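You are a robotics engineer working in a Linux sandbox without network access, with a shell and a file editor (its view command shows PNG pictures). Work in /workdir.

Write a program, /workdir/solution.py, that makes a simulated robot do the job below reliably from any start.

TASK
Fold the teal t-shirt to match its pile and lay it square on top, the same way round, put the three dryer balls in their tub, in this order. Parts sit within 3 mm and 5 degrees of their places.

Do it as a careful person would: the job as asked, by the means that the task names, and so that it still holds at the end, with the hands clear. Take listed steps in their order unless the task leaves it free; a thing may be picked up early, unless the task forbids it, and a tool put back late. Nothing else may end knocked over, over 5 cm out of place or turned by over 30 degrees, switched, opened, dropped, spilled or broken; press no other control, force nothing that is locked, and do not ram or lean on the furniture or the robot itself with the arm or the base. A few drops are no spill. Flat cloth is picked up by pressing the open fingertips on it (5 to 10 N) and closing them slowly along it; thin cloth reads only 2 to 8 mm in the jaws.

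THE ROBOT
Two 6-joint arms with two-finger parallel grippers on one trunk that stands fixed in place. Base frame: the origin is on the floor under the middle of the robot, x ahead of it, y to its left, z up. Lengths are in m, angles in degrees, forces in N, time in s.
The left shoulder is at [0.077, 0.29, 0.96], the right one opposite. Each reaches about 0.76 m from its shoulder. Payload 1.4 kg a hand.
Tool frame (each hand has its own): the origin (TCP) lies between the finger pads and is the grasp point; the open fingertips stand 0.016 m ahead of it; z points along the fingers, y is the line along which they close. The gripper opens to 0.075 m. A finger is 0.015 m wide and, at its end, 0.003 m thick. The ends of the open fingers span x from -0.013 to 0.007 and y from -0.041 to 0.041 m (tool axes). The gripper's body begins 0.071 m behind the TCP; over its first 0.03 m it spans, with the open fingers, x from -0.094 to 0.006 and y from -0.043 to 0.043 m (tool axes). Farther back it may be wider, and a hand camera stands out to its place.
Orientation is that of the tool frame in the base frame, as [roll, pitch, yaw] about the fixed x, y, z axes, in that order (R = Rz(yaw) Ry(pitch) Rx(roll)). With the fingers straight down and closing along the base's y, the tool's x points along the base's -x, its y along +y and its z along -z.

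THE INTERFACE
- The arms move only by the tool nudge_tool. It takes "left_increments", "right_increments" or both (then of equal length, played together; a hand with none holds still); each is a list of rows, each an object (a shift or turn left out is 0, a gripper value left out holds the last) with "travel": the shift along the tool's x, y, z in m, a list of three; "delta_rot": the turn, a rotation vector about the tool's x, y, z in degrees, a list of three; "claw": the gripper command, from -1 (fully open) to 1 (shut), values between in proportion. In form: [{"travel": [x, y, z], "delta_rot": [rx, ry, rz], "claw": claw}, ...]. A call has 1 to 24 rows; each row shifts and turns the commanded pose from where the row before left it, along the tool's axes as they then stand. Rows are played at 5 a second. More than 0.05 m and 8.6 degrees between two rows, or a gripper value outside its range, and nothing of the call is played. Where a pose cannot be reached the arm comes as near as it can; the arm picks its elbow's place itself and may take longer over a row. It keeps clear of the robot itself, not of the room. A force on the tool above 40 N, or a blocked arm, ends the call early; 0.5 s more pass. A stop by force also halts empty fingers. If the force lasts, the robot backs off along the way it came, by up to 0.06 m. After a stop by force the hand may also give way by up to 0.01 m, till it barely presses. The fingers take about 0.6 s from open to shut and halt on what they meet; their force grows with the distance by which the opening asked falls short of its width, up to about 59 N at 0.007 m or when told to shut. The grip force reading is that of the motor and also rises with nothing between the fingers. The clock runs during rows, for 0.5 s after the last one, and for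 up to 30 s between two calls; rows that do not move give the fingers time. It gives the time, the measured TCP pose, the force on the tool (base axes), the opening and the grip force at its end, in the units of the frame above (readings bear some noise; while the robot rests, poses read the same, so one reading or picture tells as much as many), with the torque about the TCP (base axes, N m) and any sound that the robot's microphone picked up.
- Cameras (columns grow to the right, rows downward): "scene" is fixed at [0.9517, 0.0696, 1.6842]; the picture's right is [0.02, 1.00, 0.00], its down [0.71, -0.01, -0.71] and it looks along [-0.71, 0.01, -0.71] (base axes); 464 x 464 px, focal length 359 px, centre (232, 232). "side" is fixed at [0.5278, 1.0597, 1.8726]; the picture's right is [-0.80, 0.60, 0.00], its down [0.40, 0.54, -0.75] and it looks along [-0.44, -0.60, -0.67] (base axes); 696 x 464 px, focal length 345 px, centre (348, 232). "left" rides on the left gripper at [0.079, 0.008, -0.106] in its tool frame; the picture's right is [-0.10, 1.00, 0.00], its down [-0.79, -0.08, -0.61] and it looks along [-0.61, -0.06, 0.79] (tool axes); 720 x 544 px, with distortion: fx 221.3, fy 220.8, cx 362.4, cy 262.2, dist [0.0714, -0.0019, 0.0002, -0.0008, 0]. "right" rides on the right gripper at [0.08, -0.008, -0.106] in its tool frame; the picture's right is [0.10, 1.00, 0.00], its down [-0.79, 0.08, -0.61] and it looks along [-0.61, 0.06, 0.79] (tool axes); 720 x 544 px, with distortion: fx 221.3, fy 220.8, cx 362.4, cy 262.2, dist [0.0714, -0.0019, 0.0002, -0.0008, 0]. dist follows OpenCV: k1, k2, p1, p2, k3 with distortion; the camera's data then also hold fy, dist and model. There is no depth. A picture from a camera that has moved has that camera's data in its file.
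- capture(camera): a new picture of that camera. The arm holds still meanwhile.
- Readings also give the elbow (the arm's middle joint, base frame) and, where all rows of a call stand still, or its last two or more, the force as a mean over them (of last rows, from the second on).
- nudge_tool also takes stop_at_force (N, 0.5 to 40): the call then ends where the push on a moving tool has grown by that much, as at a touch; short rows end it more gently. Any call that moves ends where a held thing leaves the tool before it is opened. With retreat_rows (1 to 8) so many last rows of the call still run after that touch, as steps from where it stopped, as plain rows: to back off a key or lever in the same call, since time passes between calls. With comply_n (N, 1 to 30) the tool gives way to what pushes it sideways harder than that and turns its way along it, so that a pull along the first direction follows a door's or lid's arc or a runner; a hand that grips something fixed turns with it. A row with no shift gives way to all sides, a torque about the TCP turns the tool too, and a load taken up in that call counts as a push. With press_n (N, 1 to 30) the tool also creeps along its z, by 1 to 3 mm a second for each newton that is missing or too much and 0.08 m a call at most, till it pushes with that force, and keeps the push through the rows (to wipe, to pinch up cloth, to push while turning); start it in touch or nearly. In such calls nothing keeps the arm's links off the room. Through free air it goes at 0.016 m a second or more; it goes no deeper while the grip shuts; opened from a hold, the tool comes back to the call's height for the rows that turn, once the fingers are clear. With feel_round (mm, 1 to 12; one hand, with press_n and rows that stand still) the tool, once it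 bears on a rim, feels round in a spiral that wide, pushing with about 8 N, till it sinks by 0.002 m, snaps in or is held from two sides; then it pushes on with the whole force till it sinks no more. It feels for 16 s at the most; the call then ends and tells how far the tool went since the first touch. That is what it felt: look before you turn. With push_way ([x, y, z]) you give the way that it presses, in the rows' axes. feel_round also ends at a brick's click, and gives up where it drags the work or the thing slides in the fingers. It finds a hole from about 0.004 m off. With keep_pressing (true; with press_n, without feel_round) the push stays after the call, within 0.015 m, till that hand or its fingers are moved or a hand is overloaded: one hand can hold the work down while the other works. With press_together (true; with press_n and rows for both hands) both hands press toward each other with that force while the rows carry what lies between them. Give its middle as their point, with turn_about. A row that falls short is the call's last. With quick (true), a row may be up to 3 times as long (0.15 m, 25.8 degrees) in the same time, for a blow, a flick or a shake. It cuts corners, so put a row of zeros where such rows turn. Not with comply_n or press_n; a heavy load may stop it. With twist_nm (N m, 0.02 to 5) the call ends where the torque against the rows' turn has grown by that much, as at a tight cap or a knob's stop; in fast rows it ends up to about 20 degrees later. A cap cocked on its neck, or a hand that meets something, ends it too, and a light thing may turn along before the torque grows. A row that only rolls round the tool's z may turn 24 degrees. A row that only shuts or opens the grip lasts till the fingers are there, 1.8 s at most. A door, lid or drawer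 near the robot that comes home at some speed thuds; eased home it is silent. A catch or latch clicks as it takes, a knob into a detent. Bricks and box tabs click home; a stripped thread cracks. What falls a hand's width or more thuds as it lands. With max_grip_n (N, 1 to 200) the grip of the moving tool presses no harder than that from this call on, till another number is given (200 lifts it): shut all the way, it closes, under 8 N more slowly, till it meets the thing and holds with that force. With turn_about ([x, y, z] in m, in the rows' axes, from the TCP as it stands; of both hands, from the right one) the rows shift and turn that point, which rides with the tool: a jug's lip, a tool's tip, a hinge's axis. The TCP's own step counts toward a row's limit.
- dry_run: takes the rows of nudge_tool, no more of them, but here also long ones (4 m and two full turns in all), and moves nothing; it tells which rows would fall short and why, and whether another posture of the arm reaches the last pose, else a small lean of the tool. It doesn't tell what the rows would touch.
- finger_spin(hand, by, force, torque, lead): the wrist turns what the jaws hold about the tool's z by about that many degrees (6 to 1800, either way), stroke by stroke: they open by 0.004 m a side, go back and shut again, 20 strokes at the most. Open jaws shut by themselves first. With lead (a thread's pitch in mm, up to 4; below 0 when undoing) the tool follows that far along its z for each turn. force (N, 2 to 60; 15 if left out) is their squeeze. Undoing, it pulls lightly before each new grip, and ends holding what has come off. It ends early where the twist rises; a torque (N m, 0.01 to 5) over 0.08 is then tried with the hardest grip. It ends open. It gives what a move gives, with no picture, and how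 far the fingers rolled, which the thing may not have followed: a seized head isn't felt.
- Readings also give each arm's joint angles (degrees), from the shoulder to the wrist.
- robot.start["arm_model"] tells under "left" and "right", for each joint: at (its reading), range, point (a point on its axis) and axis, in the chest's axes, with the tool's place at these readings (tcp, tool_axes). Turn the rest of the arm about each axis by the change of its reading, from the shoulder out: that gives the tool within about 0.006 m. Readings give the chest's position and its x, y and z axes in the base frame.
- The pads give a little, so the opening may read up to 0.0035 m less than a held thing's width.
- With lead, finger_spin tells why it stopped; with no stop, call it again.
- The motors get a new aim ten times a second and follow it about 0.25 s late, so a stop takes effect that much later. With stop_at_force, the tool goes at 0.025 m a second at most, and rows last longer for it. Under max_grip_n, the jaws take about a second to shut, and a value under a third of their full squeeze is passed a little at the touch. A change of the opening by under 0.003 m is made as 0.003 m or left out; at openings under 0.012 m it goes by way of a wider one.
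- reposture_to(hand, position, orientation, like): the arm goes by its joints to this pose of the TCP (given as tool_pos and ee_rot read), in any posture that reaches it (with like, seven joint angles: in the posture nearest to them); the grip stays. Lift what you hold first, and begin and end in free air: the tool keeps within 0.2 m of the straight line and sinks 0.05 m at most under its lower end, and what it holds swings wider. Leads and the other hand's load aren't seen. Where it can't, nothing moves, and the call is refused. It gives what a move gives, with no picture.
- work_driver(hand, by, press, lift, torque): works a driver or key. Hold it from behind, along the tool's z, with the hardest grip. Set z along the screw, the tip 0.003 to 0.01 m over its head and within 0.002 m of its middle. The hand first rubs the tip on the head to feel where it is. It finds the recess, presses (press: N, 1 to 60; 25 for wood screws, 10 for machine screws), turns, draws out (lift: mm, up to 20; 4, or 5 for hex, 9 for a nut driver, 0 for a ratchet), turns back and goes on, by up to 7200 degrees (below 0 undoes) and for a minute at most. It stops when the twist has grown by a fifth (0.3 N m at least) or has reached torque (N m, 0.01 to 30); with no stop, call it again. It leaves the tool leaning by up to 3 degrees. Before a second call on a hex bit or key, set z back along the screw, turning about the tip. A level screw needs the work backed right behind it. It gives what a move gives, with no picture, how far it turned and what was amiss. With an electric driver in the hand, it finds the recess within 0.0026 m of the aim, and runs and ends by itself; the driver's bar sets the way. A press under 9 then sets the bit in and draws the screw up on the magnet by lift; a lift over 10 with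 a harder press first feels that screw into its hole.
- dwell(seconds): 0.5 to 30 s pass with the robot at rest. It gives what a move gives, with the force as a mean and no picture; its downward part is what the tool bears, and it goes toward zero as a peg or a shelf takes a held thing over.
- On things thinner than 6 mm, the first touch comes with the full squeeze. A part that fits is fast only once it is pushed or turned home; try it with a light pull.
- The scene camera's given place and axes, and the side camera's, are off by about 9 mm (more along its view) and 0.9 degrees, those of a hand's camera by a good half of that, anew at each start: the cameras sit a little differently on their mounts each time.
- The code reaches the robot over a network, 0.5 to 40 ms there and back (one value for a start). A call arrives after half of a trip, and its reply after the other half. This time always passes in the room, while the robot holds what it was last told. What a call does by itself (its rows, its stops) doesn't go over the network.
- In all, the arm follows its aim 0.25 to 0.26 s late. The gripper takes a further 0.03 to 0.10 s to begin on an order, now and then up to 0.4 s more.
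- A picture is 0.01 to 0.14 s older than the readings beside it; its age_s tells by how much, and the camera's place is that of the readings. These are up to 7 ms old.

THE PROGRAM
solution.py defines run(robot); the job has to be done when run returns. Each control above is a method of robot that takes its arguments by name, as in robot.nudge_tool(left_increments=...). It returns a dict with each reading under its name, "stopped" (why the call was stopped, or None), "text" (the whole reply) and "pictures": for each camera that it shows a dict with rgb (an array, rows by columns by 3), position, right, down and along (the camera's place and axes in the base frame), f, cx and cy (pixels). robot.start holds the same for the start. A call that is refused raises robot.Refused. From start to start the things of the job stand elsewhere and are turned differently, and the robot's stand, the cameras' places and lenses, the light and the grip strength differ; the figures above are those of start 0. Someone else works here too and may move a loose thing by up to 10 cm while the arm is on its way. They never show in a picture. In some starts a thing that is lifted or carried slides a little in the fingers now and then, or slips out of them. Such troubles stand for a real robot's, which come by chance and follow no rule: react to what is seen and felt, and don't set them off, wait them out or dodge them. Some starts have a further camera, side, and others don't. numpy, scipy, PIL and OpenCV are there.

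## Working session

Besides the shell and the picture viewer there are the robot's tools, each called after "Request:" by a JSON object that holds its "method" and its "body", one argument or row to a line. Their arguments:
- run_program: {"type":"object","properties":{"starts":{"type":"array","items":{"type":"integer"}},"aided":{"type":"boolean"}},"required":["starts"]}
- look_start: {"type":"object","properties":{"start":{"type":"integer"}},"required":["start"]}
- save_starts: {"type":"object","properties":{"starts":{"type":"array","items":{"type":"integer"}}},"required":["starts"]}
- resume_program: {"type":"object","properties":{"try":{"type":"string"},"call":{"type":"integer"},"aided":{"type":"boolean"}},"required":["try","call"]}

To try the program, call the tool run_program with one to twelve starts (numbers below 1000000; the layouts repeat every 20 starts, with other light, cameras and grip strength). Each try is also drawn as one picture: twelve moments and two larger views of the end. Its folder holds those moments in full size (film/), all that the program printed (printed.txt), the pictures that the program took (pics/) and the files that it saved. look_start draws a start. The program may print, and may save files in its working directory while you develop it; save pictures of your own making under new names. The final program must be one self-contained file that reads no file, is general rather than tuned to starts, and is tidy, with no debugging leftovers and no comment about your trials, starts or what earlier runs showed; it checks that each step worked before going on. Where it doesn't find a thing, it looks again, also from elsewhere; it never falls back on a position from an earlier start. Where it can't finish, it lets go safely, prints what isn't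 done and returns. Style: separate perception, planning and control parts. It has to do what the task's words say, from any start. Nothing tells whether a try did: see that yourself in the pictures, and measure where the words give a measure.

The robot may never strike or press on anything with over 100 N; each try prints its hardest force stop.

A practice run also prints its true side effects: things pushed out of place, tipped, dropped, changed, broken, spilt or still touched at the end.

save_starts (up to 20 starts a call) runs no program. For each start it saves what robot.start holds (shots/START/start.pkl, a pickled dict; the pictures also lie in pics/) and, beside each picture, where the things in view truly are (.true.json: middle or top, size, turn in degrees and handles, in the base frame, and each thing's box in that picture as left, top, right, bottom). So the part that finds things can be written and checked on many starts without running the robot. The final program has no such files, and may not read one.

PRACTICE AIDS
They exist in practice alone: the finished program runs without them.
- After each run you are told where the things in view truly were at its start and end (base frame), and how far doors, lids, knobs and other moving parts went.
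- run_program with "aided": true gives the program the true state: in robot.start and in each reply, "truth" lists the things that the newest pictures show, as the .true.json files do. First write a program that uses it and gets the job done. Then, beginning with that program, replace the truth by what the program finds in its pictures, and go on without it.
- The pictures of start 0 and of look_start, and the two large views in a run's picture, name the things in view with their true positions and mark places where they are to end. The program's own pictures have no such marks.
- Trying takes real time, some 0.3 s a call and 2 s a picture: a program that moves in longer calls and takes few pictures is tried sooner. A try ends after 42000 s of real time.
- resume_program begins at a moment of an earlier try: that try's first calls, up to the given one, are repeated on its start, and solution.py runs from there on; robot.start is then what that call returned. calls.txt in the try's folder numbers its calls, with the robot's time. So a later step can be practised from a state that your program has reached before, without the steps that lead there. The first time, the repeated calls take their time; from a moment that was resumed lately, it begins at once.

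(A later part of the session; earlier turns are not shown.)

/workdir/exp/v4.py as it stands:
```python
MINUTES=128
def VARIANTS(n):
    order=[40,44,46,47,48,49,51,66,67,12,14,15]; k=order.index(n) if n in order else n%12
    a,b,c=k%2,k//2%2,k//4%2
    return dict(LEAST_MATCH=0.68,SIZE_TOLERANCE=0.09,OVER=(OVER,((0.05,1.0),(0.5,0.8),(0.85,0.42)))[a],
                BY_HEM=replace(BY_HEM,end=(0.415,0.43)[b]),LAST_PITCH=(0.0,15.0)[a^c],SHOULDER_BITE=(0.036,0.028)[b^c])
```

View /workdir/view/a.png

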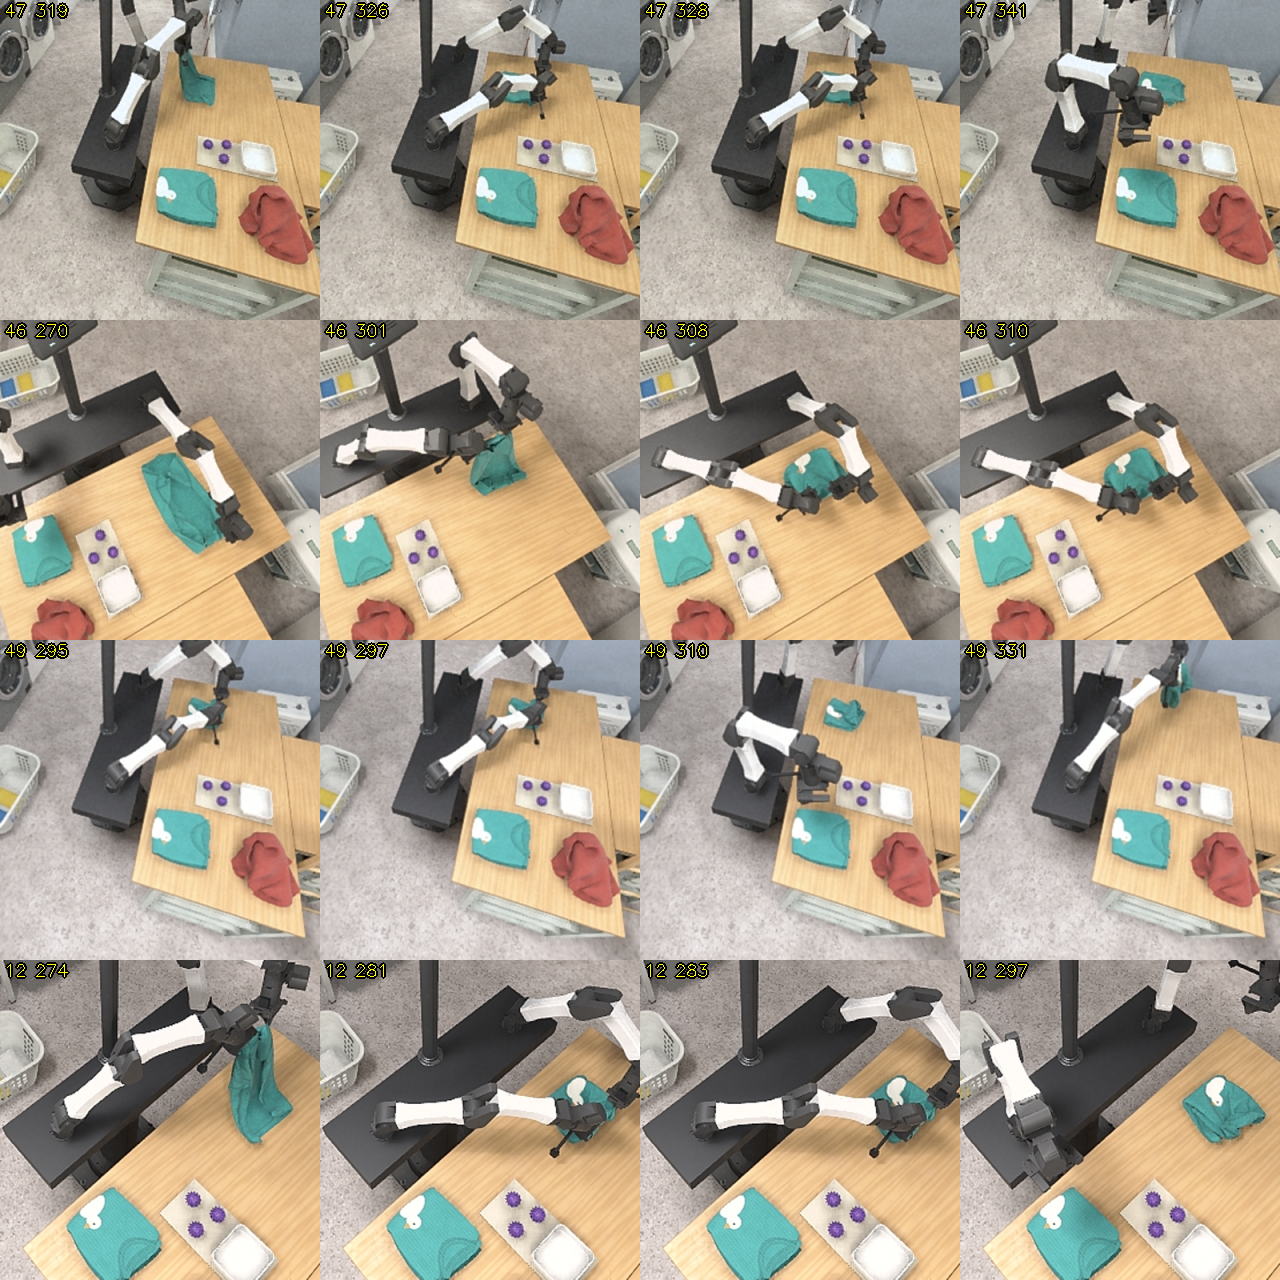

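```bash
cd /workdir; wc -l src/*.py exp/c2.py exp/v4.py; cat src/10_geometry.py src/30_motion.py src/32_plans.py
```

```text
   60 src/10_geometry.py
  204 src/20_camera.py
  222 src/22_scene.py
  219 src/24_shirt.py
  152 src/30_motion.py
  199 src/32_plans.py
  131 src/40_control.py
  316 src/50_handling.py
  357 src/60_job.py
   60 exp/c2.py
    6 exp/v4.py
 1926 total
"""Fold the teal t-shirt, lay it on its pile, then put the three dryer balls in their tub."""
from contextlib import suppress
from dataclasses import dataclass, replace

import cv2
import numpy as np
from scipy import ndimage
from scipy.optimize import least_squares
from scipy.spatial.transform import Rotation, Slerp

HANDS = ("left", "right")
OTHER = {"left": "right", "right": "left"}
AHEAD = np.array([1.0, 0.0])


class Trouble(Exception):
    """A step did not come off."""


class OutOfReach(Trouble):
    """A hand cannot get at what it is to take."""


# ======================================================================================
# Geometry
# ======================================================================================

def unit(vector):
    vector = np.asarray(vector, float)
    return vector / max(np.linalg.norm(vector), 1e-9)


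def distance(a, b):
    return float(np.linalg.norm(np.subtract(a, b)))


def heading_of(vector):
    return float(np.degrees(np.arctan2(vector[1], vector[0])))


def way_of(heading):
    return np.array([np.cos(np.radians(heading)), np.sin(np.radians(heading))])


def left_of(way):
    return np.array([-way[1], way[0]])


def wrap(angle, period=360.0):
    return (angle + period / 2) % period - period / 2


def at(place, height):
    return np.array([place[0], place[1], height], float)


def attitude(heading=0.0, lean=0.0, roll=0.0):
    """Fingers down, leant out toward the heading, then rolled. Unrolled jaws close across the heading."""
    angles = np.stack(np.broadcast_arrays(heading, np.negative(lean), roll), -1)
    return Rotation.from_euler("ZYZ", angles, degrees=True) * Rotation.from_euler("y", 180, degrees=True)


# ======================================================================================
# Planning: what the arms can reach, and the rows that take them there
# ======================================================================================

SHOULDER = {"left": np.array([0.06, 0.3, 0.96]), "right": np.array([0.06, -0.3, 0.96])}
UPPER_ARM, FOREARM, WRIST_LINK = 0.264, 0.252, 0.074
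WRIST_IN_TOOL = np.array([-0.0434, 0.0, -0.1666])
CHEST_FRONT, CHEST_TOP = 0.125, 0.97
ROW_TIME = 0.2
# Spheres (x, y, z, radius in the tool frame) that enclose the camera, the gripper's body and the wrist.
HAND_SPHERES = np.array([[0.079, 0, -0.110, 0.026], [-0.066, 0.02, -0.092, 0.030], [-0.066, -0.02, -0.092, 0.030],
                         [-0.020, 0.02, -0.092, 0.030], [-0.020, -0.02, -0.092, 0.030],
                         [-0.043, 0, -0.160, 0.042], [-0.043, 0, -0.230, 0.042]])


def bearing(hand, place):
    place = np.asarray(place)
    return np.degrees(np.arctan2(place[..., 1] - SHOULDER[hand][1], place[..., 0] - SHOULDER[hand][0]))


def reach_margin(hand, places, axes):
    """Room, in about degrees, that the joints have left at these tool poses; below 0 out of reach."""
    wrist = places + axes @ WRIST_IN_TOOL - SHOULDER[hand]
    radius = np.hypot(wrist[..., 0], wrist[..., 1])
    out = np.stack([wrist[..., 0] / radius, wrist[..., 1] / radius, np.zeros_like(radius)], -1)
    side = np.cross([0, 0, 1.0], out)
    fingers = axes[..., 2]
    swing = np.arcsin(np.clip((fingers * side).sum(-1), -1, 1))
    pitch = np.arctan2((fingers * out).sum(-1), fingers[..., 2]) % (2 * np.pi)
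    forward = radius - 0.02 - WRIST_LINK * np.sin(pitch)
    upward = wrist[..., 2] - WRIST_LINK * np.cos(pitch)
    span = np.hypot(forward, upward)
    elbow = np.arccos(np.clip((span ** 2 - UPPER_ARM ** 2 - FOREARM ** 2) / (2 * UPPER_ARM * FOREARM), -1, 1))
    shoulder = np.arctan2(forward, upward) - np.arctan2(FOREARM * np.sin(elbow), UPPER_ARM + FOREARM * np.cos(elbow))
    link = out * np.sin(pitch)[..., None] + np.array([0, 0, 1.0]) * np.cos(pitch)[..., None]
    unrolled = np.cross(side, link)
    roll = np.arctan2((axes[..., 0] * np.cross(fingers, unrolled)).sum(-1), (axes[..., 0] * unrolled).sum(-1))
    joints = np.degrees([1.53 - abs(pitch - shoulder - elbow - 0.24), 1.53 - abs(swing), 2.05 - abs(roll),
                         shoulder + 1.5, 2.05 - shoulder, 2.75 - elbow])
    return np.minimum(joints.min(0) - 1.0, (UPPER_ARM + FOREARM - 0.006 - span) * 500)


def hand_spheres(places, axes):
    """Centres of the hand's spheres, shaped (..., sphere, 3)."""
    return np.asarray(places)[..., None, :] + np.swapaxes(axes @ HAND_SPHERES[:, :3].T, -1, -2)


def hand_body(place, turn):
    """The hand as an obstacle: spheres (x, y, z, radius)."""
    return list(np.column_stack([hand_spheres(place, turn.as_matrix()), HAND_SPHERES[:, 3]]))


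def gap_between_hands(poses):
    """The least gap between the two hands at each of their poses (places, attitudes)."""
    left, right = (hand_spheres(places, turns.as_matrix()) for places, turns in (poses[hand] for hand in HANDS))
    apart = np.linalg.norm(left[..., :, None, :] - right[..., None, :, :], axis=-1)
    return (apart - HAND_SPHERES[:, 3, None] - HAND_SPHERES[:, 3]).min((-1, -2))


def room_for(places, axes, floor, obstacles):
    """The least gap between the hand's body and the floor, the robot's chest or the obstacles (spheres)."""
    centres, radii = hand_spheres(places, axes), HAND_SPHERES[:, 3]
    gaps = [centres[..., 2] - floor + 0.005, np.maximum(centres[..., 0] - CHEST_FRONT, centres[..., 2] - CHEST_TOP)]
    gaps += [np.linalg.norm(centres - sphere[:3], axis=-1) - sphere[3] for sphere in obstacles]
    return (np.min(gaps, axis=0) - radii).min(-1)


def lean_into_reach(hand, places, wishes):
    """The wished attitudes along a path, each leant out from the shoulder by as little as its reach needs."""
    leans = np.arange(0.0, 131.0, 2.0)
    pivots = -np.stack([-np.sin(np.radians(bearing(hand, places))), np.cos(np.radians(bearing(hand, places))),
                        np.zeros(len(places))], -1)
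    turns = Rotation.from_rotvec((pivots[:, None] * leans[:, None]).reshape(-1, 3), degrees=True).as_matrix()
    axes = turns.reshape(len(places), -1, 3, 3) @ wishes.as_matrix()[:, None]
    reachable = reach_margin(hand, places[:, None], axes) > 1.0
    if not reachable.any(1).all():
        raise Trouble(f"the {hand} hand cannot reach {places[~reachable.any(1)][0].round(2)}")
    return Rotation.from_rotvec(pivots * leans[reachable.argmax(1), None], degrees=True) * wishes


def plan_rows(starts, paths, speeds):
    """Poses, one a row, along paths that the hands go together.

    starts: hand -> (place, attitude, wished attitude); paths: hand -> [(place, wished attitude)];
    speeds: m/s for each leg."""
    shares = np.linspace(0, 1, 13)[1:]
    quick = max(speeds) > 0.24
    steps = np.repeat(speeds, len(shares)) * ROW_TIME
    tracks, durations = {}, np.full(len(steps), 1e-4)
    for hand, path in paths.items():
        place, turn, wish = starts[hand]
        corners = np.array([place] + [point for point, _ in path])
        stations = (np.arange(len(path))[:, None] + shares).ravel()
        places = np.column_stack([np.interp(stations, range(len(corners)), column) for column in corners.T])
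        wishes = Slerp(range(len(corners)), Rotation.concatenate([wish] + [w for _, w in path]))(stations)
        turns = Rotation.concatenate([turn, lean_into_reach(hand, places, wishes)])
        places = np.vstack([place, places])
        turned = np.degrees((turns[:-1].inv() * turns[1:]).magnitude())
        durations = np.max([durations, np.linalg.norm(np.diff(places, axis=0), axis=1) / steps,
                            turned / (20.0 if quick else 8.2)], axis=0)
        tracks[hand] = places, turns
    legs = durations.reshape(len(speeds), -1)
    clock = np.r_[0, np.cumsum(legs * (np.ceil(legs.sum(1) - 0.02).clip(1) / legs.sum(1))[:, None])]
    ticks = np.minimum(np.arange(1, round(clock[-1]) + 1), clock[-1])
    return {hand: (np.column_stack([np.interp(ticks, clock, column) for column in places.T]), Slerp(clock, turns)(ticks))
            for hand, (places, turns) in tracks.items()}, quick


def rows_through(start, places, turns):
    """The steps, in the tool's own axes, from the pose start through these poses."""
    before = Rotation.concatenate([start[1], turns])[:-1].inv()
    travels = before.apply(np.diff(np.vstack([start[0], places]), axis=0))
    return [{"travel": travel.tolist(), "delta_rot": turn.tolist()}
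            for travel, turn in zip(travels, (before * turns).as_rotvec(degrees=True))]


def fingertip_offset(axes):
    """From the TCP to the middle of the fingertips' lowest edge."""
    lowest = -0.003 - 0.009 * np.clip(axes[..., 2, 0] / 0.2, -1, 1)
    return axes[..., 0] * lowest[..., None] + axes[..., 2] * 0.016


ATTITUDES = attitude(*[grid.ravel() for grid in np.meshgrid(
    np.arange(-180, 180, 7.5), np.r_[0:46:3, 50:81:6], np.arange(-180, 180, 30.0))])


def rank_attitudes(hand, tip, floor, obstacles, jaws=None, like=None, tilt=1.0, most_lean=80.0, above=0.07):
    """Attitudes for working with the fingertips at tip, and a little above it: a few different ones, the best first.

    The hand stays clear of the floor and of the obstacles (spheres). Its jaws close about along the heading jaws
    and stand no more than tilt degrees off level; like is an attitude to stay near."""
    turns = ATTITUDES[np.abs(ATTITUDES.as_matrix()[:, 2, 1]) < np.sin(np.radians(tilt)) + 1e-6]
    axes = turns.as_matrix()
    places = tip - fingertip_offset(axes)
    margin = np.minimum(reach_margin(hand, places - [0, 0, 0.012], axes), reach_margin(hand, places + [0, 0, above], axes))
    clearance = room_for(places, axes, floor, obstacles)
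    lean, slant = np.degrees(np.arccos(np.clip(-axes[:, 2, 2], -1, 1))), np.degrees(np.arcsin(np.abs(axes[:, 2, 1]).clip(0, 1)))
    roll = wrap(np.degrees(np.arctan2(-axes[:, 1, 0], -axes[:, 0, 0])) - bearing(hand, tip))
    cost = (lean / 25) ** 2 + (slant / 25) ** 2 + (roll / 110) ** 4 + 3 / (1 + margin.clip(0))
    cost += 3 * (1 - clearance / 0.035).clip(0) ** 2
    if jaws is not None:
        cost += (wrap(np.degrees(np.arctan2(axes[:, 1, 1], axes[:, 0, 1])) - jaws, 180) / 25) ** 2
    if like is not None:
        cost += (np.degrees((turns * like.inv()).magnitude()) / 20) ** 2
    cost[(margin < 1.5) | (clearance < 0.012) | (lean > most_lean + 0.5)] = np.inf
    ranked = []
    while np.isfinite(cost.min()) and len(ranked) < 8:
        ranked.append(turns[cost.argmin()])
        cost[np.degrees((turns * ranked[-1].inv()).magnitude()) < 12] = np.inf
    return ranked


# ======================================================================================
# Planning: where to take hold of the shirt, and where to carry it
# ======================================================================================

PINCH_OPENING, PINCH_LEAN = 0.044, 39.0
END_GRIP, END_LEAN = 0.078, 24.0  # from the middle line and from upright, for holding the narrow shirt by an end
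SHOULDER_BITE, FOLD_BITE = 0.036, 0.03
EASY_REACH = 0.6  # from a shoulder, within which the fingers stand steep enough to pinch well
ARC = ((0.2, 0.47), (0.5, 0.85), (0.8, 0.51), (1.0, 0.0))
SIDE = {"left": -1, "right": 1}  # the sign of a hand's side, across a shirt whose collar is toward the robot


@dataclass
class Grip:
    """A pinch at the cloth's outline: one finger goes on the cloth, a bite inward from the edge."""
    edge: np.ndarray
    inward: np.ndarray
    bite: float = 0.026
    like: Rotation = None
    straight: bool = False  # whether the edge runs on to both sides, so that only its distance can be seen
    opening: float = PINCH_OPENING

    def middle(self, table, turn=None):
        """The place midway between the open fingers, both of which must come down on the table."""
        jaws = self.inward if turn is None else unit(turn.apply([0, 1, 0])[:2])
        middle = self.edge + self.bite * self.inward - jaws * np.sign(jaws @ self.inward) * self.opening / 2
        margin = np.abs(jaws) * self.opening / 2 + 0.017
        return np.array([max(middle[0], table.near + margin[0]), min(middle[1], table.left - margin[1])])


def grip_near(cloth, place, **options):
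    """A grip at the point of the outline nearest to a place."""
    rim, places = cloth.rim, cloth.places
    edge = rim[np.linalg.norm(rim - place, axis=1).argmin()]
    return Grip(edge, unit(places[np.linalg.norm(places - edge, axis=1) < 0.04].mean(0) - edge), **options)


def grip_at_tip(cloth, place, outward, radius=0.06, **options):
    """A grip at the point that sticks out farthest along outward, near a place."""
    rim = cloth.rim
    apart = np.linalg.norm(rim - place, axis=1)
    rim = rim[apart < max(radius, apart.min() + 0.02)]
    height = rim @ unit(outward)
    return grip_near(cloth, rim[height > height.max() - 0.004].mean(0), **options)


def grip_along(cloth, place, outward, **options):
    """A grip where the line from a place along outward last leaves the cloth."""
    offsets = cloth.rim - place
    edge = cloth.rim[(offsets @ outward - 10 * (np.abs(offsets @ left_of(outward)) - 0.002).clip(0)).argmax()]
    return Grip(edge, -outward, **options)


def grips_at_tips(cloth, place, count):
    """Grips at points that stick out far from a place, well apart, the farthest first."""
    rim, grips = cloth.rim, []
    while len(rim) and len(grips) < count:
        tip = rim[np.linalg.norm(rim - place, axis=1).argmax()]
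        grips.append(grip_at_tip(cloth, tip, tip - place, 0.02))
        rim = rim[np.linalg.norm(rim - tip, axis=1) > 0.05]
    return grips


def grip_at_corner(cloth, spread, corner):
    return grip_at_tip(cloth, spread.place(corner), spread.way_at(corner, (np.sign(corner[0]), -1)))


def hem_grips(cloth, body, side, low=0.0):
    """Grips at one side of the shirt, above a hem that is this far up the body; the lowest in easy reach first."""
    grips = [grip_along(cloth, body.place(up - body.length / 2, 0), side * left_of(body.way), bite=0.022)
             for up in low + np.arange(0.026, 0.085, 0.008)]
    return sorted(grips, key=lambda grip: max(distance(grip.edge, SHOULDER["left"][:2]), EASY_REACH))


@dataclass
class Laying:
    """How the shirt is hung and laid from one kind of hold."""
    depth: float  # to which it hangs
    widest: float  # that the hands are drawn apart
    side: float  # where they go, left of the board
    end: float  # where they end, beyond the table's near edge
    slide: float  # how far they move on while its low end comes down; with none, that end dips below the table's edge


BY_TIPS = Laying(0.36, 0.56, 0.34, 0.355, 0.09)
BY_SLEEVES = Laying(0.41, 0.39, 0.31, 0.455, 0.09)
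BY_HEM = Laying(0.47, 0.335, 0.335, 0.415, 0.0)


def holds_for(cloth, spread):
    """Grips by hand from which a laid shirt will hang more open, each with its laying, the best first."""
    def at_shoulder(across):
        point = shoulder_line(across)
        return point, grip_near(cloth, spread.place(point), bite=0.022), 0.01

    def at_sleeve_tip(side):
        point = np.array(SLEEVE_TIP) * (side, 1)
        return point, grip_at_tip(cloth, spread.place(point), spread.way_at(point, (side, 0.2)), 0.04), 0.0

    corners = [(point, grip_at_corner(cloth, spread, point), 0.04) for point in HEM_CORNERS]
    pairs = [(corners, BY_HEM)]
    pairs += [((at_shoulder(-across), at_shoulder(across)),
               replace(BY_SLEEVES, depth=shoulder_line(across)[1] + 0.01, widest=2 * across + 0.01))
              for across in (0.19, 0.16, 0.22, 0.13)]
    pairs += [((corner, at_sleeve_tip(-np.sign(corner[0][0]))), BY_TIPS) for corner in corners]
    for pair, laying in pairs if spread.overlap > 0.72 else []:
        grips = sorted((grip for _, grip, _ in pair), key=lambda grip: -grip.edge[1])
        if grips[0].edge[1] - grips[1].edge[1] > 0.1 and all(
                spread.clearance(point) > least and distance(grip.edge, spread.place(point)) < 0.07 for point, grip, least in pair):
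            yield {hand: [grip] for hand, grip in zip(HANDS, grips)}, laying


def wearers_right(cloth):
    """The side, across an open body, that is on the wearer's right. The left hand must hold it to lay the shirt front down."""
    return 1 if cloth.shows_print else -1


def grips_to_start_over(cloth, spread):
    """Grips for the left hand at the wearer's right hem corner if the body lies open, else at the tip that the right hand held."""
    if not spread.lies_open():
        return [grip_at_tip(cloth, spread.lay.middle - (0, spread.lay.span / 2), (0.3, -1.0))]
    body, side = spread.outline(), wearers_right(cloth)
    corner = max(HEM_CORNERS, key=lambda corner: side * body.local(spread.place(corner))[1])
    return [grip_at_corner(cloth, spread, corner)] + hem_grips(cloth, body, side)


def sleeve_grip(cloth, body, side):
    """A grip at the end of a sleeve, the jaws across the shirt."""
    outward = side * left_of(body.way)
    tip = body.place(SLEEVE_TIP[1] - body.length / 2, side * SLEEVE_TIP[0])
    return replace(grip_at_tip(cloth, tip, outward + 0.15 * body.way, 0.12), inward=-outward)


def end_grips(cloth, box, bite):
    """Grips, by hand, at the near end of a narrow shirt, the hands back to back."""
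    way = box.way * np.sign(box.way[0])
    return {hand: [grip_along(cloth, box.middle - SIDE[hand] * END_GRIP * left_of(way), -way, bite=bite, straight=True,
                              opening=bite + 0.016, like=attitude(heading_of(way) + 85 * SIDE[hand], END_LEAN))]
            for hand in HANDS}


def levelled(told, seen):
    """The attitude to tell a hand so that its jaws stand level, when it was told one attitude and is seen in another."""
    jaws = seen.apply([0, 1, 0])
    return Rotation.from_rotvec(-np.clip(np.arcsin(jaws[2]), -0.11, 0.11) * unit(np.cross(jaws, [0, 0, 1]))) * told


def give_at(hand, place):
    """About how far an arm gives way upward for each newton that it presses with at this place."""
    return np.interp(distance(place[:2], SHOULDER[hand][:2]), (0.22, 0.3, 0.38, 0.45, 0.62), (0.0007, 0.0013, 0.0023, 0.003, 0.0045))


def fold_arc(start, end, base, drop):
    """Places that carry a pinched edge over to the far side of a fold without dragging what lies flat."""
    half = distance(start, end) / 2
    return [at(start + share * (end - start), base + max(half * height, drop)) for share, height in ARC]


def carry_pose(hand, tip, heading, lean, pitch, floor, obstacles):
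    """A pose with the fingertips at tip and the fingers about down at this heading, as far as reach and room allow."""
    out = bearing(hand, tip)
    wish = Rotation.from_euler("y", -pitch, degrees=True) * attitude(out + np.clip(wrap(heading - out), -95, 95), lean)
    place = tip - fingertip_offset(wish.as_matrix())
    for _ in range(2):
        turn = lean_into_reach(hand, place[None], Rotation.concatenate([wish]))[0]
        place = tip - fingertip_offset(turn.as_matrix())
    if room_for(place, turn.as_matrix(), floor, obstacles) > 0.012:
        return place, wish
    for turn in rank_attitudes(hand, tip, floor, obstacles, like=turn, tilt=90, above=0.03):
        return tip - fingertip_offset(turn.as_matrix()), turn
    raise Trouble(f"the {hand} hand has no room at {tip.round(2)}")


def pair_places(middle, span, way, height):
    """Places of both hands, span apart and square to a way, the left hand on its left."""
    return {hand: at(middle - SIDE[hand] * left_of(way) * span / 2, height) for hand in HANDS}


# ======================================================================================
# Planning: the balls
# ======================================================================================

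def ball_spheres(balls):
    return [np.r_[ball, BALL_RADIUS] for ball in balls]


def rim_spheres(tub):
    corners = tub.corners(-0.01)
    return [np.r_[place, tub.height - 0.012, 0.012] for first, second in zip(corners, np.roll(corners, 1, axis=0))
            for place in np.linspace(first, second, 5, endpoint=False)]


def free_spots(tub, inside):
    """Places over the tub at which to let a ball go, those clear of the balls in it and near the robot first."""
    spread = tub.width / 2 - BALL_RADIUS - 0.014
    spots = [tub.place(along, across) for along in (-spread, 0, spread) for across in (-spread, spread, 0)]
    return sorted(spots, key=lambda spot: -min([distance(spot, ball[:2]) for ball in inside] + [2.2 * BALL_RADIUS]))
```

```bash
cd /workdir; cat src/40_control.py src/50_handling.py
```

```text
# ======================================================================================
# Control: the arms and their fingers
# ======================================================================================

FULL_OPENING = 0.075
MOST_ROWS = 24


def claw_for(opening):
    return float(np.clip(1 - 2 * opening / FULL_OPENING, -1, 1))


class Arms:
    """Moves the hands to places in the base frame, keeping track of the poses they were last told."""

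    def __init__(self, robot):
        self.robot = robot
        self.reading = robot.start
        self.aim, self.wish = {}, {}
        self.settled = True
        self.aim_where_they_are(HANDS)

    def place(self, hand):
        return np.array(self.reading[f"{hand}_tool_pos"], float)

    def turn(self, hand):
        return Rotation.from_euler("xyz", self.reading[f"{hand}_ee_rot"], degrees=True)

    def tip(self, hand):
        return self.place(hand) + fingertip_offset(self.turn(hand).as_matrix())

    def heading(self, hand):
        return heading_of(self.turn(hand).apply([0, 1, 0])) - 90

    def opening(self, hand):
        return self.reading[f"{hand}_gripper_width"]

    def push(self, hand):
        """The upward force on a hand, its joints' friction included."""
        return self.reading[f"{hand}_force"][2]

    def lag(self, hand):
        """How far the hand stands off the place it was told."""
        return self.place(hand) - self.aim[hand][0]

    def aim_where_they_are(self, hands):
        for hand in hands:
            self.aim[hand], self.wish[hand] = (self.place(hand), self.turn(hand)), self.turn(hand)

    def plan(self, paths, speed):
        """Poses, one a row, for paths of places or of (place, attitude); a place alone keeps the attitude."""
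        full = {}
        for hand, path in paths.items():
            full[hand], wish = [], self.wish[hand]
            for point in path:
                place, wish = point if isinstance(point, tuple) else (point, wish)
                full[hand].append((np.array(place, float), wish))
        legs = len(next(iter(full.values())))
        poses, quick = plan_rows({hand: (*self.aim[hand], self.wish[hand]) for hand in paths}, full,
                                 np.broadcast_to(speed, legs))
        if gap_between_hands({**self.aim, **poses}).min() < min(0.003, gap_between_hands(self.aim) - 0.003):
            raise Trouble("the hands would meet")
        return poses, {hand: path[-1][1] for hand, path in full.items()}, quick

    def can_go(self, paths):
        try:
            poses, rows = self.plan(paths, 0.3)[0], {}
            for hand, (places, turns) in poses.items():
                some = np.unique(np.linspace(0, len(places) - 1, MOST_ROWS).round().astype(int))
                rows[f"{hand}_increments"] = rows_through(self.aim[hand], places[some], turns[some])
            return "fall short" not in self.robot.dry_run(**rows)["text"]
        except (Trouble, self.robot.Refused):
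            return False

    def move(self, paths, speed=0.5, opening=None, rest=0):
        poses, wishes, quick = self.plan(paths, speed)
        rows = {hand: rows_through(self.aim[hand], *poses[hand]) for hand in poses}
        count = len(next(iter(rows.values())))
        for hand in rows:
            if opening is not None:
                rows[hand][0]["claw"] = claw_for(opening)
            rows[hand] += [{"travel": [0.0, 0.0, 0.0]}] * rest
        for first in range(0, count + rest, MOST_ROWS):
            self.send({hand: rows[hand][first:first + MOST_ROWS] for hand in rows}, **({"quick": True} if quick else {}))
            last = min(first + MOST_ROWS, count) - 1
            for hand, (places, turns) in poses.items():
                self.aim[hand] = places[last], turns[last]
        self.wish.update(wishes)

    def rise(self, hands, height):
        """Lift hands straight up; if the planner finds no way, as far as they will go."""
        try:
            self.move({hand: [self.aim[hand][0] + (0, 0, min(0.03, height / 2)), self.aim[hand][0] + (0, 0, height)]
                       for hand in hands}, (0.15, 0.45))
        except Trouble:
            for hand in hands:
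                back = 0.15 * unit(SHOULDER[hand] - self.place(hand)) * (1, 1, 0)
                with suppress(Trouble):
                    self.send({hand: [{"travel": self.aim[hand][1].inv().apply((back + (0, 0, 1)) * height / 5).tolist()}] * 5})
                self.aim_where_they_are([hand])

    def swing_to(self, hand, place, turn, opening):
        """Take an empty hand to a pose in free air; by its joints if it cannot go straight."""
        try:
            self.move({hand: [(place, turn)]}, 0.7, opening)
        except Trouble:
            self.call(self.robot.reposture_to, [hand], hand=hand, position=[float(value) for value in place],
                      orientation=turn.as_euler("xyz", degrees=True).tolist(), like=self.robot.start[f"{hand}_joint angles"])
            self.aim[hand], self.wish[hand] = (np.array(place, float), turn), turn
            self.grip([hand], opening)

    def grip(self, hands, opening, **options):
        self.send({hand: [{"claw": claw_for(opening)}] for hand in hands}, **options)

    def settle(self):
        if not self.settled:
            self.reading, self.settled = self.robot.dwell(seconds=0.5), True

    def send(self, rows, **options):
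        self.call(self.robot.nudge_tool, rows, **{f"{hand}_increments": rows[hand] for hand in rows}, **options)

    def call(self, control, hands, **arguments):
        try:
            self.reading, self.settled = control(**arguments), False
        except self.robot.Refused as refusal:
            raise Trouble(f"a move was refused: {refusal}") from refusal
        if self.reading["stopped"] or "out of reach" in self.reading["text"]:
            self.aim_where_they_are(hands)
            raise Trouble(self.reading["stopped"] or "a hand fell short of its aim")


# ======================================================================================
# Control: looking about
# ======================================================================================

# Poses (place, lean) from which a hand's camera shows its side of the table: the usual two, then two more.
LOOKOUTS = {"left": [((0.42, 0.22, 1.07), 22), ((0.25, 0.22, 1.05), 13), ((0.3, 0.02, 1.08), 20), ((0.3, 0.45, 1.08), 20)],
            "right": [((0.42, -0.25, 1.07), 22), ((0.26, -0.36, 1.07), 19), ((0.3, -0.5, 1.08), 20), ((0.3, -0.15, 1.08), 20)]}
PARKING = {"left": ((0.3, 0.48, 1.05), 15), "right": LOOKOUTS["right"][1]}
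FINGER_LENGTH = 0.016


class Scout:
    """Looks about, and keeps what is known of the table and of the things that stand on it."""

    def __init__(self, robot, arms):
        self.arms, self.eyes = arms, Eyes(robot, arms)
        self.start_views = {hand: View(robot.start["pictures"][hand], arms.place(hand), arms.turn(hand), arms.opening(hand))
                            for hand in HANDS}
        self.table = self.pile = self.tub = None
        self.balls = []

    def go(self, hand, place, lean):
        """Take an empty hand up and to a pose high over the table."""
        arms = self.arms
        if self.table and arms.tip(hand)[2] < self.table.height + 0.1:
            arms.rise([hand], 0.11)
        if distance(arms.aim[hand][0], place) > 0.005:
            arms.swing_to(hand, place, attitude(0, lean), FULL_OPENING)

    def make_way(self, hand):
        """Park the other hand; this one first, if it is the farther over on the wrong side."""
        other = OTHER[hand]
        if self.arms.place(hand)[1] * SIDE[hand] > max(self.arms.place(other)[1] * SIDE[other], 0.1):
            self.go(hand, *PARKING[hand])
        self.go(other, *PARKING[other])

    def find(self, hand, finder):
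        """What finder makes of a hand's views from its usual lookouts or, failing that, from more of them; else None."""
        self.make_way(hand)
        views, found = [], None
        for lookout in LOOKOUTS[hand]:
            self.go(hand, *lookout)
            views.append(self.eyes.look(hand))
            found = finder(views) if len(views) > 1 else None
            if found:
                break
        return found or None

    def calibrate(self):
        views = {hand: [self.start_views[hand]] for hand in HANDS}
        for index in (0, 1):
            self.arms.move({hand: [(LOOKOUTS[hand][index][0], attitude(0, LOOKOUTS[hand][index][1]))] for hand in HANDS},
                           0.7, FULL_OPENING)
            for hand in HANDS:
                views[hand].append(self.eyes.shoot(hand))
        for hand in HANDS:
            self.eyes.calibrate(hand, views[hand])
        return views["left"][1:], views["right"][1:]

    def survey(self):
        """Put the cameras right, and find the table, the pile, the balls and the tub."""
        left, right = self.calibrate()
        height = find_table_height(left + right)
        table = find_table(left + right, height) or self.find("right", lambda views: find_table(left + views, height))
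        pile = find_pile(right, height + 0.03) or self.find("right", lambda views: find_pile(views, height + 0.03))
        if table is None or pile is None:
            raise Trouble("the table with the balls, or the pile, is not in sight")
        rgb, seen = from_above(left, WORK_AREA, height)
        bare = places_of(WORK_AREA, morph(WORK_AREA, is_wood(rgb) & seen, cv2.MORPH_ERODE, 0.07))
        spot = bare[np.linalg.norm(bare - (table.near + 0.18, table.left - 0.15), axis=1).argmin()]
        heights = self.feel_heights({"left": at(spot, height), "right": at(pile.middle, pile.height)})
        self.table = find_table(left + right + list(self.start_views.values()), heights["left"]) or table
        self.pile = find_pile(right, heights["right"]) or pile
        self.balls, self.tub = find_balls(right, self.table.height + BALL_HEIGHT), find_tub(right, self.table)

    def feel_heights(self, places):
        """Lower the fingers onto surfaces that are about at these places; gives the surfaces' heights."""
        arms, heights = self.arms, {}
        arms.move({hand: [(place + (0, 0, 0.12), attitude(bearing(hand, place), 8)), place + (0, 0, 0.04)]
                   for hand, place in places.items()}, (0.5, 0.15), opening=0.02, rest=1)
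        sag = {hand: arms.lag(hand)[2] for hand in places}
        for _ in range(12):
            arms.move({hand: [arms.aim[hand][0] - (0, 0, 0.007)] for hand in places if hand not in heights}, 0.035)
            heights.update({hand: arms.place(hand)[2] - FINGER_LENGTH for hand in places
                            if hand not in heights and arms.lag(hand)[2] - sag[hand] > 0.007})
            if len(heights) == len(places):
                break
        arms.rise(places, 0.12)
        if len(heights) < len(places):
            raise Trouble("there is no surface where one was seen")
        return heights

    def shirt_in(self, views, thickness=0.004):
        """The largest teal thing on the table to the left of the pile; None if there is none."""
        beside_pile = WORK_AREA.points(0)[..., 1] > self.pile.corners(0.03)[:, 1].max()
        cloths = find_cloths(views, self.table.height + thickness, within=self.table.cells(WORK_AREA) & beside_pile)
        return cloths[0] if cloths else None

    def look_at_shirt(self, thickness=0.004):
        cloth = self.find("left", lambda views: self.shirt_in(views, thickness))
        if cloth is None:
            raise Trouble("the shirt is not in sight")
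        return cloth

    def look_at_pile(self):
        pile = self.find("right", lambda views: find_pile(views, self.pile.height))
        if pile is None:
            raise Trouble("the pile is not in sight")
        self.pile = pile
        return pile

    def close_up(self, view, cloth, place, reach):
        """The part of a sighting of the shirt that lies around a place, as a closer view shows it; None if it does not."""
        grid = Grid(place - reach, place + reach)
        within = cloth.grid.value(cloth.seen, grid.points(0))
        return next(iter(find_cloths([view], cloth.height, grid, 0.0005, within)), None)

    def shift_at(self, view, cloth, grip):
        """How far from its place in a sighting a grip shows in a closer view."""
        close = self.close_up(view, cloth, grip.edge, 0.12)
        if close is not None:
            around = np.linalg.norm(close.grid.points(0)[..., :2] - grip.edge, axis=-1) < 0.065
            shift, misfit = find_shift(cloth, close, around, 0.024)
            if misfit < 0.22:
                return grip.inward * (shift @ grip.inward) if grip.straight else shift
        raise Trouble("the shirt is no longer where it was seen")

    def floor_at(self, place):
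        return self.pile.height if self.pile.outside(place) < 0.03 else self.table.height

    def obstacles(self):
        return ball_spheres(self.balls) + (rim_spheres(self.tub) if self.tub else [])


# ======================================================================================
# Control: handling cloth
# ======================================================================================

HOVER, PRESS_FORCE = 0.07, 8.0
LEAST_HOLD = 0.0008


class Handler:
    """The ways in which the hands take, carry and lay cloth."""

    def __init__(self, arms, scout):
        self.arms, self.scout = arms, scout
        self.holding, self.pressing = set(), False

    def holds(self, hand):
        return self.arms.opening(hand) > LEAST_HOLD

    def headings(self):
        return {hand: self.arms.heading(hand) for hand in self.holding}

    def span(self):
        return distance(self.arms.tip("left")[:2], self.arms.tip("right")[:2])

    def over(self, grip, turn, height):
        """The TCP's place when the fingertips stand this high over a grip."""
        middle = grip.middle(self.scout.table, turn)
        return at(middle, self.scout.floor_at(middle) + height) - fingertip_offset(turn.as_matrix())

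    def choose_grip(self, hand, grips, others=()):
        """The first of these grips that a hand can get at from where it is, and its attitude there; else None."""
        obstacles = self.scout.obstacles() + list(others)
        if OTHER[hand] in self.holding:
            obstacles += hand_body(*self.arms.aim[OTHER[hand]])
        for grip in grips:
            middle = grip.middle(self.scout.table)
            floor = self.scout.floor_at(middle)
            for turn in rank_attitudes(hand, at(middle, floor), floor, obstacles, heading_of(grip.inward), grip.like,
                                       most_lean=PINCH_LEAN):
                if self.arms.can_go({hand: [(self.over(grip, turn, height), turn) for height in (0.15, HOVER, -0.03)]}):
                    return grip, turn
        return None

    def approach(self, choices):
        """Bring each hand over the first of its grips that it can get at; gives these grips and the attitudes."""
        chosen, bodies = {}, []
        for hand, grips in choices.items():
            if OTHER[hand] not in self.holding | set(chosen):
                self.scout.make_way(hand)
            chosen[hand] = self.choose_grip(hand, grips, bodies)
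            if chosen[hand] is None:
                raise OutOfReach(f"the {hand} hand cannot get at the shirt")
            grip, turn = chosen[hand]
            self.arms.move({hand: [(self.over(grip, turn, height), turn) for height in (0.15, HOVER)]}, (0.6, 0.3), grip.opening)
            bodies = hand_body(self.over(grip, turn, 0), turn)
        return chosen

    def press(self, poses):
        """Bring the open fingertips down to poses on a surface, and press them on it."""
        arms = self.arms
        resting = {hand: arms.push(hand) for hand in poses}
        depths = {hand: max(PRESS_FORCE * give_at(hand, place) - 0.004, 0.003) for hand, (place, _) in poses.items()}
        arms.move({hand: [(place + (0, 0, 0.018), turn), place - (0, 0, 0.003), place - (0, 0, depths[hand])]
                   for hand, (place, turn) in poses.items()}, (0.14, 0.036, 0.075))
        for _ in range(2):
            missing = {hand: PRESS_FORCE - arms.push(hand) + resting[hand] for hand in poses}
            paths = {hand: [arms.aim[hand][0] - (0, 0, min(missing[hand] * give_at(hand, place), 0.014))]
                     for hand, (place, _) in poses.items() if missing[hand] > 2}
            if paths:
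                arms.move(paths, 0.075)

    def pinch(self, choices, cloth):
        """Take the cloth with each hand at one of its grips; gives the places of this sighting that the hands then hold."""
        arms, chosen = self.arms, self.approach(choices)
        held, empty = {}, list(chosen)
        for deeper in (0.0, 0.008, 0.016):
            shifts, poses = {}, {}
            for hand in empty:
                view, (grip, turn) = self.scout.eyes.look(hand), chosen[hand]
                shifts[hand], turn = self.scout.shift_at(view, cloth, grip), levelled(turn, view.turn)
                chosen[hand] = grip, turn
                poses[hand] = self.over(replace(grip, edge=grip.edge + shifts[hand], bite=grip.bite + deeper), turn, 0), turn
            self.press(poses)
            self.holding, self.pressing = self.holding | set(empty), True
            arms.grip(empty, 0.0)
            held.update({hand: arms.tip(hand)[:2] - shifts[hand] for hand in empty})
            empty = [hand for hand in empty if not self.holds(hand)]
            if not empty:
                return held
            self.holding -= set(empty)
            arms.rise(empty, 0.06)
            arms.move({hand: [self.over(*chosen[hand], HOVER)] for hand in empty}, 0.2, chosen[empty[0]][0].opening)
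        raise Trouble(f"the {empty[0]} hand gets no cloth between its fingers")

    def carry(self, routes, speeds, headings, lean=0.0, pitches=0.0):
        """Take the holding hands along the first route that they can go: stations, each a place for every hand's fingertips."""
        scout, arms = self.scout, self.arms
        for stations in routes:
            try:
                paths = {hand: [carry_pose(hand, station[hand], headings[hand], lean, pitch, scout.floor_at(station[hand]),
                                           scout.obstacles())
                                for station, pitch in zip(stations, np.broadcast_to(pitches, len(stations)))]
                         for hand in stations[0]}
            except Trouble:
                continue
            paces = list(np.broadcast_to(speeds, len(stations)))
            if self.pressing:
                paths = {hand: [at(arms.aim[hand][0], arms.place(hand)[2] + 0.005)] + path for hand, path in paths.items()}
                paces.insert(0, 0.2)
            if arms.can_go(paths):
                self.pressing = False
                arms.move(paths, paces)
                if not all(self.holds(hand) for hand in self.holding):
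                    raise Trouble("the shirt has slipped out of a hand")
                return stations
        raise Trouble("the hands cannot carry the shirt that way")

    def let_go(self):
        hands, self.holding, self.pressing = sorted(self.holding), set(), False
        if hands:
            with suppress(Trouble):
                self.arms.grip(hands, 0.03)
                if min(self.arms.turn(hand).apply([0, 0, -1])[2] for hand in hands) < np.cos(np.radians(20)):
                    self.arms.move({hand: [self.arms.aim[hand][0] + self.arms.turn(hand).apply([0, 0, -0.04])] for hand in hands}, 0.2)
            self.arms.rise(hands, 0.13)

    def put_down(self):
        """Lower whatever the hands still hold onto the free part of the table, and let go."""
        arms, table = self.arms, self.scout.table
        with suppress(Trouble):
            for hand in [hand for hand in self.holding if not self.holds(hand)]:
                self.holding.remove(hand)
                self.scout.go(hand, *PARKING[hand])
            tips = {hand: arms.tip(hand) for hand in self.holding}
            middle = np.mean(list(tips.values()) or [at(table.board, 0)], axis=0)
            if middle[2] > table.height + 0.12:
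                spot = np.array([table.near + 0.17, table.right + (0.28 if "left" in tips else 0.19)])
                highs = table.height + np.array([0.55, 0.45, 0.35]) if middle[1] < table.right + 0.12 else [middle[2]]
                self.carry(([{hand: place + tip - middle for hand, tip in tips.items()}
                             for place in (at(middle, high), at(spot, high), at(spot, table.height + 0.09))] for high in highs),
                           0.3, self.headings())
        self.let_go()

    def trail_out(self):
        """Hang the shirt from the left hand and draw it out along the table, which leaves its lowest tip at the far end."""
        table, start = self.scout.table, self.arms.tip("left")
        first, last = np.array([table.near + 0.12, table.right + 0.02]), np.array([table.near + 0.19, table.left - 0.06])
        path = [at((start[:2] + first) / 2, table.height + 0.45), at(first, table.height + 0.6),
                at(last - (0, 0.04), table.height + 0.06), at(last, table.height + 0.02)]
        self.carry([[{"left": place} for place in path]], (0.45, 0.45, 0.3, 0.15), self.headings())

    def hang(self, laying):
        """Lift the shirt clear with both hands and draw it taut; gives the hands' span and their headings."""
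        table, arms, span = self.scout.table, self.arms, self.span()
        swing = 90 - heading_of(arms.tip("left") - arms.tip("right"))
        headings = {hand: heading + swing for hand, heading in self.headings().items()}
        middle, height = np.array([table.near + 0.14, table.right + max(laying.side, 0.31)]), table.height + laying.depth + 0.06
        self.carry([[{hand: arms.tip(hand) + (0, 0, 0.09) for hand in HANDS}]], 0.2, self.headings())
        self.carry([[pair_places(middle, span, AHEAD, height)]], 0.4, headings)
        while span < laying.widest:
            span += 0.02
            self.carry([[pair_places(middle, span, AHEAD, height)]], 0.1, headings)
            if span - self.span() > 0.014:
                return self.span(), headings
        return span, headings

    def lay_out(self, laying):
        """Hang the shirt from both hands, then lay it on the table by drawing it away from the robot."""
        (span, headings), table, depth = self.hang(laying), self.scout.table, laying.depth

        def station(ahead, height):
            return pair_places(np.array([table.near + ahead, table.right + laying.side]), span, AHEAD, table.height + height)

        starts = (-0.035, -0.025, -0.015, 0.0, 0.03)
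        first = self.carry(([station(start, depth + 0.04)] for start in starts), 0.15, headings)[0]
        start = first["left"][0] - table.near
        last = self.carry(([station(start + laying.slide, depth - 0.04), station(end - 0.04, 0.07), station(end, 0.02)]
                           for end in laying.end - np.array([0, 0.015, 0.03])), (0.2, 0.24, 0.12), headings)[-1]
        self.let_go()
        return Lay((last["left"] + last["right"])[:2] / 2, span, -AHEAD)
```

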